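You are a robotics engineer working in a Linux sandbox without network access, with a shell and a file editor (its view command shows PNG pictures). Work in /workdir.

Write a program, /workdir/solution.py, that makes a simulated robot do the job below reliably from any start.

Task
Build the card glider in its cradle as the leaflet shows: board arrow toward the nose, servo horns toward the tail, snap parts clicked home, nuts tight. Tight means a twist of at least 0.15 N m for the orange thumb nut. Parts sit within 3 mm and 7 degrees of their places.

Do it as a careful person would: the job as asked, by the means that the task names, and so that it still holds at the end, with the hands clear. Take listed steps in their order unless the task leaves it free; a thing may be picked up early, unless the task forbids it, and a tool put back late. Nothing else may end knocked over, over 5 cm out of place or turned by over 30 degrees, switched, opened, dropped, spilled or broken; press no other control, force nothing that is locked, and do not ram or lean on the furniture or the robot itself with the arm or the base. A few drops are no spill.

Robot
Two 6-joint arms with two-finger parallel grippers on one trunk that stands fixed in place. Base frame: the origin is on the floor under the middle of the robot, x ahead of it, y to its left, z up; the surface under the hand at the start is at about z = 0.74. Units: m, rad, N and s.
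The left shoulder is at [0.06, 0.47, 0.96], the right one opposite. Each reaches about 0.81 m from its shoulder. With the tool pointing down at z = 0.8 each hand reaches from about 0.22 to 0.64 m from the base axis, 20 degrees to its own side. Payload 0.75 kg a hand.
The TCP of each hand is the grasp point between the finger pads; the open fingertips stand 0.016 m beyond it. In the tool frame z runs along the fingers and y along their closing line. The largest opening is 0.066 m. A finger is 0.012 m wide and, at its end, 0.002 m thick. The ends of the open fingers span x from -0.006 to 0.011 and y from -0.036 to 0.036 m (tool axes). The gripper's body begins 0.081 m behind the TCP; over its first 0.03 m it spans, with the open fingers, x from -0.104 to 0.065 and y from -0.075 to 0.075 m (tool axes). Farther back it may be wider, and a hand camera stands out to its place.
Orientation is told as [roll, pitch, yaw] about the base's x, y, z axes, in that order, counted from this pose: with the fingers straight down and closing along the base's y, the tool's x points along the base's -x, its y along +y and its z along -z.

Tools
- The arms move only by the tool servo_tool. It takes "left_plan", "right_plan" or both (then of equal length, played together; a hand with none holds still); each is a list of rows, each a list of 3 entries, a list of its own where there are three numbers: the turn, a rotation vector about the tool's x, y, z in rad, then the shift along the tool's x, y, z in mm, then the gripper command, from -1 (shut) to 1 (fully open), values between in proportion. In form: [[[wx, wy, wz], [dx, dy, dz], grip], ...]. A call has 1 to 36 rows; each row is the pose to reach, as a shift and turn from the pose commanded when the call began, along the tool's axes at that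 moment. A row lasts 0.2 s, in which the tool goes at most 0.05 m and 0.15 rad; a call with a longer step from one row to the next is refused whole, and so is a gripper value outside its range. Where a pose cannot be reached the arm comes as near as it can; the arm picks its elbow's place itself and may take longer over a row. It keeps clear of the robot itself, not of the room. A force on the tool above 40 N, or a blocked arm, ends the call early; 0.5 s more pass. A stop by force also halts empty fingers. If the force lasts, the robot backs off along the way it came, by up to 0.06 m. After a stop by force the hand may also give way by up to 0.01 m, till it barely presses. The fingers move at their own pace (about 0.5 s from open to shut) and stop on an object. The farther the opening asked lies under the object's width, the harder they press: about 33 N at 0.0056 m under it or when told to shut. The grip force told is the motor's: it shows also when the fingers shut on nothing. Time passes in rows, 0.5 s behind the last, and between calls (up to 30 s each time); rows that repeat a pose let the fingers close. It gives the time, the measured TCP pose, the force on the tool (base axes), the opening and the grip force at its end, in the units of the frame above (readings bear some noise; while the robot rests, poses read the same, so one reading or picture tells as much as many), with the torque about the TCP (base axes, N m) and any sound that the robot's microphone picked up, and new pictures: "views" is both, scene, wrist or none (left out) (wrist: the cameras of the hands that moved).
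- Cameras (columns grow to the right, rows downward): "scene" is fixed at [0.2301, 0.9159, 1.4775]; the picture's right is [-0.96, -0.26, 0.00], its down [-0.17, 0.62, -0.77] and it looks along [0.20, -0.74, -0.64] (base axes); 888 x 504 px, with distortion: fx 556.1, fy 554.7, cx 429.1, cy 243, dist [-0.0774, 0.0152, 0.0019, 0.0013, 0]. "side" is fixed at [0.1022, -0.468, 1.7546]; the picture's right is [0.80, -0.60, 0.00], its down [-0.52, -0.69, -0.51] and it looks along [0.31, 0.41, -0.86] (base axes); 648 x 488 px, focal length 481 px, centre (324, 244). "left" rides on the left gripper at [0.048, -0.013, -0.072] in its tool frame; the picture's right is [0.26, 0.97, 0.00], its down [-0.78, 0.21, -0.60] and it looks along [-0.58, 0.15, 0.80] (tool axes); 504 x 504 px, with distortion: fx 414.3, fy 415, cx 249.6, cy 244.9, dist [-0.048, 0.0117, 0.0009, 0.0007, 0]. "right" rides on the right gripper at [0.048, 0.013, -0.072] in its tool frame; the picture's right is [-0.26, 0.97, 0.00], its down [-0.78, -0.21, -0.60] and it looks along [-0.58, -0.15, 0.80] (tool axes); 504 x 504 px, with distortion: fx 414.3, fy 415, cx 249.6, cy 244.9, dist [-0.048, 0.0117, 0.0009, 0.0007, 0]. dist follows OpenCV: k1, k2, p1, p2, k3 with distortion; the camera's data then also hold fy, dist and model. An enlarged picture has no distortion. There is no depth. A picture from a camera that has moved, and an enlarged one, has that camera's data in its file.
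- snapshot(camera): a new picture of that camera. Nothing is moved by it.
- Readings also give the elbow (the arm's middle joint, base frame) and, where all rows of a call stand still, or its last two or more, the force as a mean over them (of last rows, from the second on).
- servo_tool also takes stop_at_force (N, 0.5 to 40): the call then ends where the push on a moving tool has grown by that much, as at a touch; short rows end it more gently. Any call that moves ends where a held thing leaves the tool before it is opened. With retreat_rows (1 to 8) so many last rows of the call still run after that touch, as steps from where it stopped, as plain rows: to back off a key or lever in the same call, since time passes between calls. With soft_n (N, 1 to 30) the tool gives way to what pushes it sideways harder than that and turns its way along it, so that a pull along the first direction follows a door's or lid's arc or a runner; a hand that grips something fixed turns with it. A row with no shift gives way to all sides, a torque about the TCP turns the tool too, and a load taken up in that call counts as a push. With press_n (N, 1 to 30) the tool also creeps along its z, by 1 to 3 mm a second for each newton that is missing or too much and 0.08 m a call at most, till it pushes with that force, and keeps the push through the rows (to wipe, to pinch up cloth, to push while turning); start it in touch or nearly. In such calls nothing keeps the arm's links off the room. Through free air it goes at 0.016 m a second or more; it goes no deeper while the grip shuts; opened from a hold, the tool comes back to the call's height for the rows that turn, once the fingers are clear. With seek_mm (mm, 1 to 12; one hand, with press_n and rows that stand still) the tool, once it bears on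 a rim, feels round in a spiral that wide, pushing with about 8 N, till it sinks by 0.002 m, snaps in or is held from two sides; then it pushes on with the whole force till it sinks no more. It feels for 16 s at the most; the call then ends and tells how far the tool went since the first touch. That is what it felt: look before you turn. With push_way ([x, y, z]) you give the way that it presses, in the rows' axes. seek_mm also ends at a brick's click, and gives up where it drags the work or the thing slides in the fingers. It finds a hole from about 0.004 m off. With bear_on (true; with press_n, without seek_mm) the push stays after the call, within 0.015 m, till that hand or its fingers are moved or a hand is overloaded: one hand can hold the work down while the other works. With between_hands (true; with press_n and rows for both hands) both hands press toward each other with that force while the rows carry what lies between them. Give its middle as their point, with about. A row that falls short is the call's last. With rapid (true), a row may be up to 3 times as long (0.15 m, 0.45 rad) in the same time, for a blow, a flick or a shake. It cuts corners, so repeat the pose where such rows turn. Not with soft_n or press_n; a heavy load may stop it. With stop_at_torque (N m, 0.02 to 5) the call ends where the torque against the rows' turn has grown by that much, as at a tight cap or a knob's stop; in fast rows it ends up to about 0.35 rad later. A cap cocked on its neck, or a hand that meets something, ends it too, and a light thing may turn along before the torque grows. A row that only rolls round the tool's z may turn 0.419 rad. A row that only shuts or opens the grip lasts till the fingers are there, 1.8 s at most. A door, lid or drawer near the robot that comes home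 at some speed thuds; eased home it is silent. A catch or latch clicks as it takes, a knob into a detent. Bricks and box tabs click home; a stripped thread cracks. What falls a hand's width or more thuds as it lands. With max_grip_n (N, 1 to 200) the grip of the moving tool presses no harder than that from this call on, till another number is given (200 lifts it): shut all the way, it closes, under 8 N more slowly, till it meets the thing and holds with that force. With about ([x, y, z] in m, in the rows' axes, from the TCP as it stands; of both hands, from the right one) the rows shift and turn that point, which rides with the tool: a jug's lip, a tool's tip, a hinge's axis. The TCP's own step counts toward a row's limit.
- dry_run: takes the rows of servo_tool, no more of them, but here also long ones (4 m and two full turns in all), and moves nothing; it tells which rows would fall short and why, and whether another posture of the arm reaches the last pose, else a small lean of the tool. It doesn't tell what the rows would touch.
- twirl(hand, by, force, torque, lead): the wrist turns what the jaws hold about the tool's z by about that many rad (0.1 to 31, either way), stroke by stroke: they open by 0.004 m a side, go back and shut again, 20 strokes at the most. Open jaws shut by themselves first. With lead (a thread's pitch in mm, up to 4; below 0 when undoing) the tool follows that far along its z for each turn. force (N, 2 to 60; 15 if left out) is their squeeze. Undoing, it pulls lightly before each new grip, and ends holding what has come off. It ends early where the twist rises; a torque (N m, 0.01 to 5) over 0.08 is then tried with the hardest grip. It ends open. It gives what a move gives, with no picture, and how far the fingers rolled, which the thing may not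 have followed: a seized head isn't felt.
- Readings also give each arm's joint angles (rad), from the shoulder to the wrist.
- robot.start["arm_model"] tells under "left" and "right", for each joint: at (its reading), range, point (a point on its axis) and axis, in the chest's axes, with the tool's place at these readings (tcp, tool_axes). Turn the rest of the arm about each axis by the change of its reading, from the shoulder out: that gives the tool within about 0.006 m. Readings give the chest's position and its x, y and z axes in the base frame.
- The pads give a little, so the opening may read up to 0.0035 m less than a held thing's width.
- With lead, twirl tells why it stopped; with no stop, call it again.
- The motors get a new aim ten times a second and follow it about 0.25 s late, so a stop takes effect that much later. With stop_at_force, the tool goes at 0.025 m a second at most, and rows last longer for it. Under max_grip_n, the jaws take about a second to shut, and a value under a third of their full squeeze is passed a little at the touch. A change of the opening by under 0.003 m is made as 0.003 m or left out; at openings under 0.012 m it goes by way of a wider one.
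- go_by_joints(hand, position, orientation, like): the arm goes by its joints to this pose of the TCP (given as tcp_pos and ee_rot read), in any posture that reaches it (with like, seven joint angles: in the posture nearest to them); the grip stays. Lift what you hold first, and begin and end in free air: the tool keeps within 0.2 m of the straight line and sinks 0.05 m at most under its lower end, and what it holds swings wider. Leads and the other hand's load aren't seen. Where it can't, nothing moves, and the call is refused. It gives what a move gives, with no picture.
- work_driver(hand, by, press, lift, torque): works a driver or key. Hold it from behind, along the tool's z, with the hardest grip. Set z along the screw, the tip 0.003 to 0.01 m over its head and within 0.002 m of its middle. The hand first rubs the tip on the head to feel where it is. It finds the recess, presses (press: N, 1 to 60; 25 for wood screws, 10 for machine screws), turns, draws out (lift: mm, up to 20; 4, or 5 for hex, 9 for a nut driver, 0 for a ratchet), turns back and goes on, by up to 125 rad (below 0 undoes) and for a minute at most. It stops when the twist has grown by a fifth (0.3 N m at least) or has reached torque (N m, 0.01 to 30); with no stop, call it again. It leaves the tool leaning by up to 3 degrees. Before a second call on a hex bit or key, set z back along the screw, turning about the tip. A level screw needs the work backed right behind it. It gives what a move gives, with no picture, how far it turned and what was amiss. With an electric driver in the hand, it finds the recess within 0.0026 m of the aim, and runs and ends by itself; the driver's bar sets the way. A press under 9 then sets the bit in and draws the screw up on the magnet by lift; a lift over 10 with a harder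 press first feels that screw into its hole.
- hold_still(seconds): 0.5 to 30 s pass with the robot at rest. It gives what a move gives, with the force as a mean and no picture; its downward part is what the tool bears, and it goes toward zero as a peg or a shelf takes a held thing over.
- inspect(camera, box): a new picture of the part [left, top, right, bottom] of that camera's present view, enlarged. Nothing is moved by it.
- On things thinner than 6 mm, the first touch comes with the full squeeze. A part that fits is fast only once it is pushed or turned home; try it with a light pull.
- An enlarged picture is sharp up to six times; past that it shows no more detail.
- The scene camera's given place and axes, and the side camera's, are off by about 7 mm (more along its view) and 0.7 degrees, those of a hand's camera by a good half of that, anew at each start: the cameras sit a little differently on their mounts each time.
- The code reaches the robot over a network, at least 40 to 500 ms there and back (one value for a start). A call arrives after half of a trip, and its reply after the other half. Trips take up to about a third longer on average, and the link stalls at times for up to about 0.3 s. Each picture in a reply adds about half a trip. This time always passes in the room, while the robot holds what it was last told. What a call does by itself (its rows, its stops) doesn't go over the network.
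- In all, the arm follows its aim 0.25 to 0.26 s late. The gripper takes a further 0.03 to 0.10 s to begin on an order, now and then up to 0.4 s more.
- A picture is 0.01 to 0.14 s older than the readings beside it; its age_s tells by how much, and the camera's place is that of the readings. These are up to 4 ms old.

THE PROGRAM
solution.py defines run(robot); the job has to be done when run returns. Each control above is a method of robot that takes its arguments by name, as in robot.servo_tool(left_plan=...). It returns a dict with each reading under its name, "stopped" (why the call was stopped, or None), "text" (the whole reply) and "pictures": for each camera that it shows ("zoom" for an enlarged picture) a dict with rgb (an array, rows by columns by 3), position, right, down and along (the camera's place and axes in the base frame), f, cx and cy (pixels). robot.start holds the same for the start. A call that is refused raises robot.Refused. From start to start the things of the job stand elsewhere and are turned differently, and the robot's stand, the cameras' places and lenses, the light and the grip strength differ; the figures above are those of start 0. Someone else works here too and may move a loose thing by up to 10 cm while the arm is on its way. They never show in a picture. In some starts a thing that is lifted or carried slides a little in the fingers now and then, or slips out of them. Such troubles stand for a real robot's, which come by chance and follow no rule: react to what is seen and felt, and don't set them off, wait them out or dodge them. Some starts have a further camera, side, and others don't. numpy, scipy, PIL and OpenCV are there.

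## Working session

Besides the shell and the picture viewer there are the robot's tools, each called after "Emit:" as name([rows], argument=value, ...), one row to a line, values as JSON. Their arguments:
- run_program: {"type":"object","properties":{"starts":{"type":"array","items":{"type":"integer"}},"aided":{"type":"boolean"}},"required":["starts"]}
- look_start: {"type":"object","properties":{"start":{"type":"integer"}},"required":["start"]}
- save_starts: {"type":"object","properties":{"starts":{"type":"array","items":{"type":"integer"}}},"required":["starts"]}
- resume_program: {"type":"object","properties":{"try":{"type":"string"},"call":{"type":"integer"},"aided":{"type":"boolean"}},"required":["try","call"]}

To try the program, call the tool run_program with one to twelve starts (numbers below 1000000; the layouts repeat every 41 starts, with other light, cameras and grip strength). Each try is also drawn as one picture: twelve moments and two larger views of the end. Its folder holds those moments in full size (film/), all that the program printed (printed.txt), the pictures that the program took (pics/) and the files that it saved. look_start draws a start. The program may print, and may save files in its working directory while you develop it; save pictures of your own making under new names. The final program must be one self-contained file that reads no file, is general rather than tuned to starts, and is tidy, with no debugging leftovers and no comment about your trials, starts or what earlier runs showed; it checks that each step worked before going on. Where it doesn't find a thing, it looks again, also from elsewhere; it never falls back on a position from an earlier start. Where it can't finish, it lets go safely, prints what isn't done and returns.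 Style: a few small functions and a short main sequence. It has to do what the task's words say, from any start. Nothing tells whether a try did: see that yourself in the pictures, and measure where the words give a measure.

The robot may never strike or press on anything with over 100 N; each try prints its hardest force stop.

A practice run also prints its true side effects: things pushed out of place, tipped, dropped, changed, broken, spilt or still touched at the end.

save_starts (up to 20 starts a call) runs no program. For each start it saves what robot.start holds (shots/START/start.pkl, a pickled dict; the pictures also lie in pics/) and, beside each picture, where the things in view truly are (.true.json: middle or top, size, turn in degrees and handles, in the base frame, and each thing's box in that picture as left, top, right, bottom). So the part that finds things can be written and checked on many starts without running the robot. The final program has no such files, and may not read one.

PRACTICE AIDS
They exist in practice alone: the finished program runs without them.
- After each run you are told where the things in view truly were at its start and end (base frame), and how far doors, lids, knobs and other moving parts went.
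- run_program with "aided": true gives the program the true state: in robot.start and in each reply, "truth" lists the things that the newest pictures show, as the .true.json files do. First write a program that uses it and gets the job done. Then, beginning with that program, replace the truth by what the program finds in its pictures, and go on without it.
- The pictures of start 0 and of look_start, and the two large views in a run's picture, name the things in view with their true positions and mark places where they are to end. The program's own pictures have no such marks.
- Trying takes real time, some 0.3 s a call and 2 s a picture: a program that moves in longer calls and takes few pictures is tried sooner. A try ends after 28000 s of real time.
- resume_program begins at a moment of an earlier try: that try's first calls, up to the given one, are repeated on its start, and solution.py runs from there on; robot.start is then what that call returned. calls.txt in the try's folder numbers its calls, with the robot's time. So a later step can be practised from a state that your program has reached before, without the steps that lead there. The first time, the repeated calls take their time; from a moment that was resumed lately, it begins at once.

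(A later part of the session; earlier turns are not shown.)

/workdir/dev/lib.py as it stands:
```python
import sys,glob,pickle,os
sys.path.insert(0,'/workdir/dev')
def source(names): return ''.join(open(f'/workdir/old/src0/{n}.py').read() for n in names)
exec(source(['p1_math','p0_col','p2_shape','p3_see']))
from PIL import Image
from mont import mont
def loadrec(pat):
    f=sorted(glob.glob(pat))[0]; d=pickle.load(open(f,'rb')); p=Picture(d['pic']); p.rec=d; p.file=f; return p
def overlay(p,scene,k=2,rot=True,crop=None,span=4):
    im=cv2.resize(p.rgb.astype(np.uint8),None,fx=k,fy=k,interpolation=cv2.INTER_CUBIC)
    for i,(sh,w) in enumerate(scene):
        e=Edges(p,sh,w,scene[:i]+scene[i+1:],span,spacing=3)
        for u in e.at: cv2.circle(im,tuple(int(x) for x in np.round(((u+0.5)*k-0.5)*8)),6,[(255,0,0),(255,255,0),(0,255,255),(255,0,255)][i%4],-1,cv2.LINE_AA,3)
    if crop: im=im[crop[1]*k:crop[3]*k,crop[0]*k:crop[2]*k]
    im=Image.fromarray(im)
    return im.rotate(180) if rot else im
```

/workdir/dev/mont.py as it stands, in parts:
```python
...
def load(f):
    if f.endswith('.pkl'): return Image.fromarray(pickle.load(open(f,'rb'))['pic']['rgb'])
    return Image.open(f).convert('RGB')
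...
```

View /workdir/start0/pics/000_scene.png

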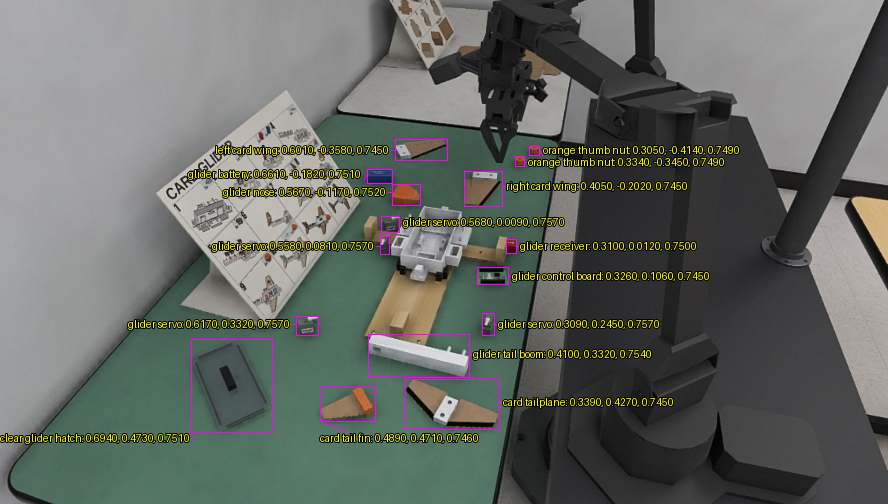

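```bash
cd /workdir; cat dev/geo.py | head -60; cat dev/mont.py; ls runs/009_start0 | head -50; cat shots/0/pics/*scene.true.json | head -c 3500; cat runs/009_start0/calls.txt | head -20
```

```text
from lib import *
class NS(dict):
    __getattr__=dict.__getitem__
FUS=NS(L=85,W=42,t=2.5,H=51,F=24,B=20,bx0=29.6,bx1=66.6,by=33.3,ft=3,bz=29.4,rx0=-67.3,rx1=-40.3,ry=20.3,lc=-4.3,lx=16,ly0=18.6,ly1=26.5,lz=31,
 sx0=-12.5,sx1=47.5,sy=72,sz=41,sz0=31,px0=-63.5,px1=-26.3,py=68,pz=49,pz0=26.5,ix0=-59.5,ix1=-31,iy0=49.5,iy1=63.3,stx=32.6,sty=58.4,stz=63.5,pnx=-0.7,pnz=55.5,pr=3,sr=3,
 tx=-114,ty=14,tz=26.5,tz0=19,gx0=-107,gx1=-94,gy=7,gz=40.7,nx=114,ny=14,nz=26.5,hx0=94,hx1=107,hy=7,hz=40.7,ly=23,lr=2.5,lpz=37,gc=1.5,
 cx0=-280,cx1=125,cy=55,cz=10,wx0=-2,wx1=33,wy=150,wz=10,ky0=128,ky1=146,kz=41,kx0=-2,kx1=33,ox0=-255,ox1=-230,oy=15,oz=26)
def fus(p):
    peg=lambda x0,x1,y,z0,z1: np.vstack([box((x0,x1),both(y),(z0,z1-p.gc)),box((x0+p.gc,x1-p.gc),both(y-p.gc),(z1,))])
    return dict(white=[*frame(both(p.L),both(p.W),both(p.L-p.t),both(p.W-p.t),(p.B,p.H)),box(both(p.L),both(p.W),(p.B,p.F)),
      *frame((p.bx0,p.bx1),both(p.by),(p.bx0+p.ft,p.bx1-p.ft),both(p.by-p.ft),(p.F,p.bz)),
      *frame((p.rx0,p.rx1),both(p.ry),(p.rx0+p.ft,p.rx1-p.ft),both(p.ry-p.ft),(p.F,p.bz)),
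      box((p.tx,-p.L),both(p.ty),(p.tz0,p.tz)),box((p.L,p.nx),both(p.ny),(p.tz0,p.nz)),peg(p.gx0,p.gx1,p.gy,p.tz,p.gz),peg(p.hx0,p.hx1,p.hy,p.nz,p.hz),
      *mirrored(box(both(p.lx,p.lc),(p.ly0,p.ly1),(p.F,p.lz)),box((p.sx0,p.sx1),(p.W,p.sy),(p.sz0,p.sz)),
        *frame((p.px0,p.px1),(p.W,p.py),(p.ix0,p.ix1),(p.iy0,p.iy1),(p.pz0,p.pz)),box((p.px0,p.px1),(p.W,p.py),(p.pz0,p.pz0+3)),
        round_solid(p.pnx,p.sty,(p.pr,p.sz),(p.pr,p.pnz-3),(p.pr/2,p.pnz)),round_solid(p.lc,p.ly,(p.lr,p.lz),(p.lr,p.lpz-2),(p.lr/2,p.lpz)))],
      label=mirrored(round_solid(p.stx,p.sty,(p.sr,p.sz),(p.sr,p.stz-1.5),(p.sr-1,p.stz))),
      wood=[box((p.cx0,p.cx1),both(p.cy),(0,p.cz)),box((p.wx0,p.wx1),both(p.wy),(0,p.wz)),*mirrored(box((p.kx0,p.kx1),(p.ky0,p.ky1),(p.wz,p.kz))),box((p.ox0,p.ox1),both(p.oy),(p.cz,p.oz))])
def bundle(build,P,pics,wheres,fixed=(),iters=6,sig=2.0,span=5,groups=None,extra=None,verbose=True):
    """wheres: object pose per picture group (updated in place); fits dims P"""
    keys=[k for k in P if k not in fixed]; P0=np.array([P[k] for k in keys],float)
    groups=groups or list(range(len(pics))); G=max(groups)+1
    for it in range(iters):
        S=Shape(**build(P)); cor=lambda q: np.vstack([s for g in build(q).values() for s in g])
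        dC=np.stack([(cor(NS({**P,k:P[k]+1e-3}))-S.corners)/1e-3 for k in keys],-1)
        Js=[];off=[];wt=[]
        for p,g in zip(pics,groups):
            w=wheres[g]; e=Edges(p,S,w,extra(p,w) if extra else [],span*(2 if p.focal[0]>700 else 1),spacing=4)
            if len(e.at)<5: continue
            d=dC[S.edges[e.edge,0]]*(1-e.fraction[:,None,None])+dC[S.edges[e.edge,1]]*e.fraction[:,None,None]
            J=np.zeros((len(e.at),len(keys)+6*G)); J[:,:len(keys)]=np.einsum('ni,nik->nk',e.slopes[:,:3],d); J[:,len(keys)+6*g:len(keys)+6*g+6]=e.slopes
            o,ww=e.peaks(); Js.append(J);off.append(o);wt.append(ww)
        J=np.vstack(Js);o=np.vstack(off);w=np.vstack(wt); x=np.zeros(J.shape[1])
        prior=np.r_[np.full(len(keys),1/sig**2),np.tile([.01,.01,.01,100,100,100],G)]; mean=np.r_[P0-np.array([P[k] for k in keys]),np.zeros(6*G)]
        for width in np.geomspace(max(1,span*0.8*(1-it/max(1,iters-2))),0.8,8):
            pull=w*np.exp(-.5*((o-(J@x)[:,None])/width)**2); aim=o[np.arange(len(o)),pull.argmax(1)]; pull=pull.max(1)
            A=(J.T*pull)@J+np.diag(prior); x=np.linalg.solve(A,J.T@(pull*aim)+prior*mean)
        for k,dx in zip(keys,x): P[k]+=dx
        for g in range(G): wheres[g]=wheres[g]@nudge(x[len(keys)+6*g:][:6])
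    sd=np.sqrt(np.diag(inv(A)))
    if verbose: print('score',round(pull.mean(),3),len(pull),','.join(f'{k}={P[k]:.2f}'+('?' if s>0.35 else '') for k,s in zip(keys,sd)))
    return P
BOOM=NS(L=84.5,W=14,H=24,p0=-72.5,p1=-46.5,pr=3,pz=44,a0=-25,a1=4,b0=18,b1=47,c0=61,c1=76,py=7,cy=7.5,pf=3)
def boom(p):
    xs=[(-p.L,p.a0),(p.a1,p.b0),(p.b1,p.c0),(p.c1,p.L)]
    return dict(white=[*[box(x,both(p.W),(0,p.H)) for x in xs],*mirrored(box((p.a0,p.b1),(p.py,p.W),(0,p.H)),box((p.c0,p.c1),(p.cy,p.W),(0,p.H))),box((p.a0,p.b1),both(p.W),(0,p.pf)),
       *[round_solid(x,0,(p.pr,p.H),(p.pr,p.pz-3),(p.pr/2,p.pz)) for x in (p.p0,p.p1)]])
TAIL=NS(L=23,W=11,H=10,h=13,r=3.4,r0=-33,r1=23,t0=-33,t1=-5,S=75,z0=0,z1=4,k=7.5)
def tail(p):
    return dict(white=[box(both(p.L),both(p.W),(0,p.H))],hole=[spot(s*p.h,0,p.r,p.H) for s in (1,-1)],
      card=mirrored(slab([(p.r0,p.W),(p.r1-p.k,p.W),(p.t1-p.k,p.S),(p.t0,p.S)],(p.z0,p.z1))),black=mirrored(slab([(p.r1,p.W),(p.r1-p.k,p.W),(p.t1-p.k,p.S),(p.t1,p.S)],(p.z0,p.z1))))
FIN=NS(L=24,W=9,H=14,h=13,r=3.4,r0=-24,r1=22,t0=-24,t1=-2,S=72,y=2)
def fin(p):
    return dict(orange=[box(both(p.L),both(p.W),(0,p.H))],hole=[spot(s*p.h,0,p.r,0) for s in (1,-1)],
      card=[np.array([(x,y,z) for x,z in [(p.r0,p.H),(p.r1,p.H),(p.t1,p.S),(p.t0,p.S)] for y in both(p.y)])])
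HATCH=NS(L=85,W=42,z0=5,z1=7,hx=22,hy=7,H=23,ax=70,ay0=36,ay1=39,bx0=79,bx1=82,by=30,hc=0)
def hatch(p):
    return dict(glass=[box(both(p.L),both(p.W),(p.z0,p.z1))],black=[box(both(p.hx,p.hc),both(p.hy),(p.z1,p.H))])
def hatch_lips(p):
    return dict(hole=[*mirrored(box(both(p.ax),(p.ay0,p.ay1),(0,p.z0))),box((p.bx0,p.bx1),both(p.by),(0,p.z0)),box((-p.bx1,-p.bx0),both(p.by),(0,p.z0))],black=[box(both(p.hx,p.hc),both(p.hy),(p.z1,p.H))])
import sys,pickle,glob
from PIL import Image, ImageDraw
def load(f):
    if f.endswith('.pkl'): return Image.fromarray(pickle.load(open(f,'rb'))['pic']['rgb'])
    return Image.open(f).convert('RGB')
def mont(fs,out,cols=3,rot=0,scale=1):
    ims=[load(f).rotate(rot) if isinstance(f,str) else f for f in fs]
    if scale!=1: ims=[i.resize((int(i.width*scale),int(i.height*scale)),Image.LANCZOS) for i in ims]
    W=max(i.width for i in ims);H=max(i.height for i in ims)
    o=Image.new('RGB',(cols*W,((len(ims)+cols-1)//cols)*H))
    for i,im in enumerate(ims):
        if isinstance(fs[i],str): ImageDraw.Draw(im).text((3,3),fs[i].split('/')[-1][:40],fill=(255,255,0))
        o.paste(im,((i%cols)*W,(i//cols)*H))
    o.save(out)
if __name__=='__main__':
    mont(sys.argv[4:],sys.argv[1],int(sys.argv[2]),int(sys.argv[3]))
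calls.txt
film
film.png
pics
printed.txt
rec000_left_hand0.pkl
rec001_leftZ_hand0.pkl
rec002_left_hand90.pkl
rec003_leftZ_hand90.pkl
rec004_left_hand150.pkl
rec005_leftZ_hand150.pkl
rec006_left_cal0.pkl
rec007_left_cal1.pkl
rec008_left_cal2.pkl
rec009_left_cal3.pkl
rec010_left_cal4.pkl
rec011_left_cal5.pkl
rec012_left_cal6.pkl
rec013_left_cal7.pkl
rec014_left_cal8.pkl
rec015_left_cal9.pkl
rec016_left_cal10.pkl
rec017_left_cal11.pkl
rec018_right_cal0.pkl
rec019_right_cal1.pkl
rec020_right_cal2.pkl
rec021_right_cal3.pkl
rec022_right_cal4.pkl
rec023_right_cal5.pkl
rec024_right_cal6.pkl
rec025_right_cal7.pkl
rec026_right_cal8.pkl
rec027_right_cal9.pkl
rec028_right_cal10.pkl
rec029_right_cal11.pkl
solution.py
{"time_s": 0.0, "things": [{"name": "glider battery", "centre": [0.661, -0.182, 0.751], "size": [0.03, 0.06, 0.022], "yaw": -75.0, "tilt": 0, "foot_top_z": [0.74, 0.762], "box": [367, 169, 392, 183]}, {"name": "glider receiver", "centre": [0.31, 0.012, 0.75], "size": [0.02, 0.034, 0.02], "yaw": -78.0, "tilt": 0, "foot_top_z": [0.74, 0.76], "box": [506, 239, 516, 253]}, {"name": "card tailplane", "centre": [0.339, 0.427, 0.745], "size": [0.056, 0.15, 0.01], "yaw": 78.0, "tilt": 0, "foot_top_z": [0.74, 0.75], "box": [405, 379, 499, 429]}, {"name": "glider servo", "centre": [0.617, 0.332, 0.757], "size": [0.04, 0.013, 0.035], "yaw": 27.0, "tilt": 0, "foot_top_z": [0.74, 0.775], "box": [296, 316, 318, 335]}, {"name": "glider servo", "centre": [0.568, 0.009, 0.757], "size": [0.04, 0.013, 0.035], "yaw": 29.0, "tilt": 0, "foot_top_z": [0.74, 0.775], "box": [381, 216, 399, 232]}, {"name": "glider servo", "centre": [0.558, 0.081, 0.757], "size": [0.04, 0.013, 0.035], "yaw": -82.0, "tilt": 0, "foot_top_z": [0.74, 0.775], "box": [380, 236, 389, 254]}, {"name": "glider servo", "centre":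 [0.309, 0.245, 0.757], "size": [0.04, 0.013, 0.035], "yaw": -95.0, "tilt": 0, "foot_top_z": [0.74, 0.775], "box": [482, 313, 494, 335]}, {"name": "left card wing", "centre": [0.601, -0.358, 0.745], "size": [0.094, 0.138, 0.01], "yaw": 123.0, "tilt": 0, "foot_top_z": [0.74, 0.75], "box": [395, 139, 447, 160]}, {"name": "right card wing", "centre": [0.405, -0.202, 0.745], "size": [0.094, 0.138, 0.01], "yaw": -172.0, "tilt": 0, "foot_top_z": [0.74, 0.75], "box": [464, 171, 502, 206]}, {"name": "glider control board", "centre": [0.326, 0.106, 0.745], "size": [0.04, 0.058, 0.011], "yaw": 105.0, "tilt": 0, "foot_top_z": [0.74, 0.751], "box": [477, 267, 508, 284]}, {"name": "glider tail boom", "centre": [0.41, 0.332, 0.754], "size": [0.169, 0.028, 0.044], "yaw": -2.0, "tilt": 90, "foot_top_z": [0.74, 0.768], "box": [368, 334, 469, 377]}, {"name": "card tail fin", "centre": [0.489, 0.471, 0.746], "size": [0.048, 0.018, 0.072], "yaw": 136.0, "tilt": 97, "foot_top_z": [0.733, 0.76], "box": [320, 387, 375, 421]}, {"name": "glider nose", "centre": [0.567, -0.117, 0.752], "size": [0.059, 0.056, 0.024], "yaw": -180.0, "tilt": 0, "foot_top_z": [0.74, 0.764], "box": [392, 184, 420, 205]}, {"name": "clear glider hatch", "centre": [0.694, 0.473, 0.751], "size": [0.17, 0.084, 0.023], "yaw": -42.0, "tilt": 0, "foot_top_z": [0.74, 0.763], "box": [191, 339, 272, 432]}, {"name": "orange thumb nut", "centre": [0.305, -0.414, 0.749], "size": [0.024, 0.024, 0.018], "yaw": 128.0, "tilt": 0, "foot_top_z": [0.74, 0.758], "box": [529, 146, 539, 155]}, {"name": "orange thumb nut", "centre": [0.334, -0.345, 0.749], "size": [0.024, 0.024, 0.018], "yaw": 118.0, "tilt": 0, "foot_top_z": [0.74, 0.758], "box": [515, 156, 524, 166]}]}1 2.5 s servo_tool
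2 4.6 s servo_tool
3 9.3 s servo_tool
4 10.8 s servo_tool
5 10.9 s snapshot
6 11.1 s inspect
7 14.6 s servo_tool
8 14.7 s snapshot
9 14.9 s inspect
10 17.6 s servo_tool
11 17.7 s snapshot
12 17.9 s inspect
13 22.7 s servo_tool
14 27.0 s servo_tool
15 28.2 s servo_tool
16 32.3 s servo_tool
17 32.4 s snapshot
18 34.9 s servo_tool
19 35.0 s snapshot
20 38.5 s servo_tool
```

```bash
cd /workdir; python dev/mont.py tmp/m.png 3 180 runs/009_start0/rec006* runs/009_start0/rec009* runs/009_start0/rec019* runs/009_start1/rec002* runs/009_start2/rec020* runs/009_start3/rec005*; sed -n 60,200p dev/geo.py; python - <<'E'
import pickle
s=pickle.load(open('/workdir/shots/0/start.pkl','rb'))
print(s.keys()); print({k:(v if k!='rgb' else v.shape) for k,v in s['pictures']['left'].items()}); print(s['text'])
E
```

```text
    return dict(hole=[*mirrored(box(both(p.ax),(p.ay0,p.ay1),(0,p.z0))),box((p.bx0,p.bx1),both(p.by),(0,p.z0)),box((-p.bx1,-p.bx0),both(p.by),(0,p.z0))],black=[box(both(p.hx,p.hc),both(p.hy),(p.z1,p.H))])
WING=NS(L=28,W=14,H=10,h=17,r=3.4,r0=-50,r1=44,t0=-50,t1=-2,S=124,z0=0,z1=4,k=9,hy=0)
def wing(p,side=1):
    d=dict(white=[box(both(p.L),both(p.W),(0,p.H))],hole=[spot(s*p.h,p.hy,p.r,p.H) for s in (1,-1)],
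      card=[slab([(p.r0,p.W),(p.r1-p.k,p.W),(p.t1-p.k,p.S),(p.t0,p.S)],(p.z0,p.z1))],black=[slab([(p.r1,p.W),(p.r1-p.k,p.W),(p.t1-p.k,p.S),(p.t1,p.S)],(p.z0,p.z1))])
    return {k:[s*(1,side,1) for s in v] for k,v in d.items()}
SERVO=NS(L=14,W=6.5,H=27,T=18.5,t0=20,t1=22,gx=-7.5,gr=6,gz=31,hr=3.5,hz=35,hx=-21.5,hw=2.3,h0=33,h1=34.5,lx=10,l0=6,l1=14,c=1)
def servo(p):
    return dict(grey=[np.vstack([box(both(p.L),both(p.W),(p.c,p.H)),box(both(p.L-p.c),both(p.W-p.c),(0,))]),box(both(p.T),both(p.W),(p.t0,p.t1)),round_solid(p.gx,0,(p.gr,p.H),(p.gr,p.gz))],
      white=[round_solid(p.gx,0,(p.hr,p.gz),(p.hr,p.hz)),box((p.hx,p.gx),both(p.hw),(p.h0,p.h1))],label=[box(both(p.lx),both(p.W+0.01),(p.l0,p.l1))])
BOARD=NS(L=20,W=29,t=1.6,h0=15.3,hy=24,H=10.6,oy=23,r=3,a0=-11,a1=0.5,a2=12.5,aw=3,ah=8,ay=-5,cx0=-12,cx1=-1,cy0=4,cy1=15,cz=3)
def board(p):
    z=(p.t,p.t+0.01)
    return dict(pcb=[box(both(p.L),both(p.W),(0,p.t))],black=[box((p.h0,p.L),both(p.hy),(p.t,p.H)),box((-p.L,-p.h0),both(p.hy),(p.t,p.H)),box((p.cx0,p.cx1),(p.cy0,p.cy1),(p.t,p.cz))],
      white=[box((p.a0,p.a1),both(p.aw,p.ay),z),slab([(p.a1,p.ay-p.ah),(p.a1,p.ay+p.ah),(p.a2,p.ay)],z)],hole=[spot(0,s*p.oy,p.r,p.t) for s in (1,-1)])
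BAT=NS(L=15,W=30,H=22,c=2,b=1.5); RX=NS(L=10,W=17,H=20,c=1.5,b=1.5)
def brick(p,col):
    return {col:[np.vstack([box(both(p.L),both(p.W),(p.b,p.H-p.c)),box(both(p.L-p.c),both(p.W-p.c),(p.H,)),box(both(p.L-p.b),both(p.W-p.b),(0,))])]}
NUT=NS(R=12,r=7,z=6,H=18,h=3.2)
def nut(p): return dict(orange=[round_solid(0,0,(p.R,p.z),(p.R,p.H),sides=20),round_solid(0,0,(p.r,0),(p.r,p.z))],hole=[spot(0,0,p.h,p.H)])
NOSE=NS(x0=-29.5,x1=-4,x2=15.5,x3=29.5,w0=28,w2=18,w3=7,H=24,b2=1,t2=20,b3=4,t3=12,c0=3.5,c2=3.5,c3=2)
def nose(p):
    ring=lambda x,w,b,t,c: np.vstack([box((x,),both(w),(b+c,t-c)),box((x,),both(w-c),(b,t))])
    r=[ring(p.x0,p.w0,0,p.H,p.c0),ring(p.x1,p.w0,0,p.H,p.c0),ring(p.x2,p.w2,p.b2,p.t2,p.c2),ring(p.x3,p.w3,p.b3,p.t3,p.c3)]
    return dict(orange=[np.vstack(r)])
def truthpose(t,S,tilt=0):
    M=shift(*(1000*np.array(t['centre'])))@spin(z=t['yaw']*DEG)@spin(x=tilt*DEG)@shift(*-S.middle); return M
def camdoubt(p,where,mm,deg): return doubt(mm,deg,inv(where)@p.where@shift(z=87))
def findtruth(p,name,i=0): return [t for t in p.rec['truth'] if name in t['name']][i]
BOOM.update(H=22,a0=-24.9,a1=3.9,b0=19.1,b1=47.9,c0=62.2,c1=76.8,py=6.9,cy=7.3)
TAIL.update(L=22,r=3.5,r0=-32,r1=24,t0=-32,t1=-6,z1=3,k=9)
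FIN.update(L=22,r=3.7,r0=-24,r1=22,t0=-26,t1=-6,y=1.5)
HATCH.update(hx=20,hy=6,z0=6,z1=8)
FIN.update(r0=-22,r=3.8)
HATCH.update(hx=22,hy=7,z0=5,z1=7.0)
WING.update(L=30,r=3.7,r0=-51,r1=43,t0=-41,t1=1,z1=3,h=17,hx=-2)
def wing(p,side=1):
    d=dict(white=[box(both(p.L),both(p.W),(0,p.H))],hole=[spot(s*p.h+p.hx,p.hy,p.r,p.H) for s in (1,-1)],
      card=[slab([(p.r0,p.W),(p.r1-p.k,p.W),(p.t1-p.k,p.S),(p.t0,p.S)],(p.z0,p.z1))],black=[slab([(p.r1,p.W),(p.r1-p.k,p.W),(p.t1-p.k,p.S),(p.t1,p.S)],(p.z0,p.z1))])
    return {k:[s*(1,side,1) for s in v] for k,v in d.items()}
SERVO.update(T=19,t0=19,t1=21,gr=6.2,hr=3.6,hx=-21,hw=2.5,l0=5.5,l1=15.5)
BAT.update(c=1.5); RX.update(c=0.8)
NOSE.update(x1=-4.5,w2=19,t2=19,b2=0.2,b3=2,t3=12,c0=4,c2=4,c3=3.5,d0=2,d2=2,d3=2)
def nose(p):
    ring=lambda x,w,b,t,c,d: np.vstack([box((x,),both(w),(b+d,t-c)),box((x,),both(w-c),(t,)),box((x,),both(w-d),(b,))])
    r=[ring(p.x0,p.w0,0,p.H,p.c0,p.d0),ring(p.x1,p.w0,0,p.H,p.c0,p.d0),ring(p.x2,p.w2,p.b2,p.t2,p.c2,p.d2),ring(p.x3,p.w3,p.b3,p.t3,p.c3,p.d3)]
    return dict(orange=[np.vstack(r)])
def widefit(p,S,M,r=(-14,-7,0,7,14),others=[]):
    k=p.focal[0]/414; best=None
    for a in r:
        for b in r:
            M1=shift(*(p.where[:3,0]*a+p.where[:3,1]*b))@M
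            f=Fit([(p,others)],S,M1,camdoubt(p,M,3,1.5),(int(10*k),int(5*k),4))
            if best is None or f.score>best.score: best=f
    return best
dict_keys(['stopped', 'text', 'clock', 'left_tcp_pos', 'left_ee_rot', 'left_force', 'left_ft_torque', 'left_gripper_width', 'left_gripper_force', 'left_joint angles', 'left_elbow', 'right_tcp_pos', 'right_ee_rot', 'right_force', 'right_ft_torque', 'right_gripper_width', 'right_gripper_force', 'right_joint angles', 'right_elbow', 'chest position', 'chest axes', 'pictures', 'arm_model'])
{'position': array([0.2777, 0.1249, 1.1287]), 'right': array([-0.2551,  0.9668,  0.0134]), 'down': array([0.7797, 0.1974, 0.5942]), 'along': array([ 0.5719,  0.162 , -0.8041]), 'f': 414.3, 'cx': 249.6, 'cy': 244.9, 'fy': 415.0, 'dist': array([-0.048 ,  0.0117,  0.0009,  0.0007,  0.    ]), 'model': 'radial', 'age_s': 0.039, 'rgb': (504, 504, 3)}
clock: 0.0
left_tcp_pos: [0.3254, 0.138, 1.0557]
left_ee_rot: [0.012, 0.007, -0.002]
left_force: [0.3, -0.3, 0.7]
left_ft_torque: [0.06, -0.03, 0.0]
left_gripper_width: 0.066
left_gripper_force: 0.0
left_joint angles: [0.897, 0.237, 0.0, 1.274, -0.002, 1.644, 0.895]
left_elbow: [0.14, 0.3701, 1.238]
right_tcp_pos: [0.3369, -0.103, 0.9782]
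right_ee_rot: [-0.012, 0.005, 0.004]
right_force: [0.1, 0.3, 0.5]
right_ft_torque: [0.03, -0.01, 0.01]
right_gripper_width: 0.066
right_gripper_force: 0.1
right_joint angles: [0.925, 0.374, 0.0, 1.328, -0.002, 1.452, 0.922]
right_elbow: [0.159, -0.3379, 1.2169]
chest position: [-0.0001, 0.0001, 0.96]
chest axes: [[1.0, -0.0002, 0.0], [0.0002, 1.0, 0.0], [0.0, 0.0, 1.0]]
```

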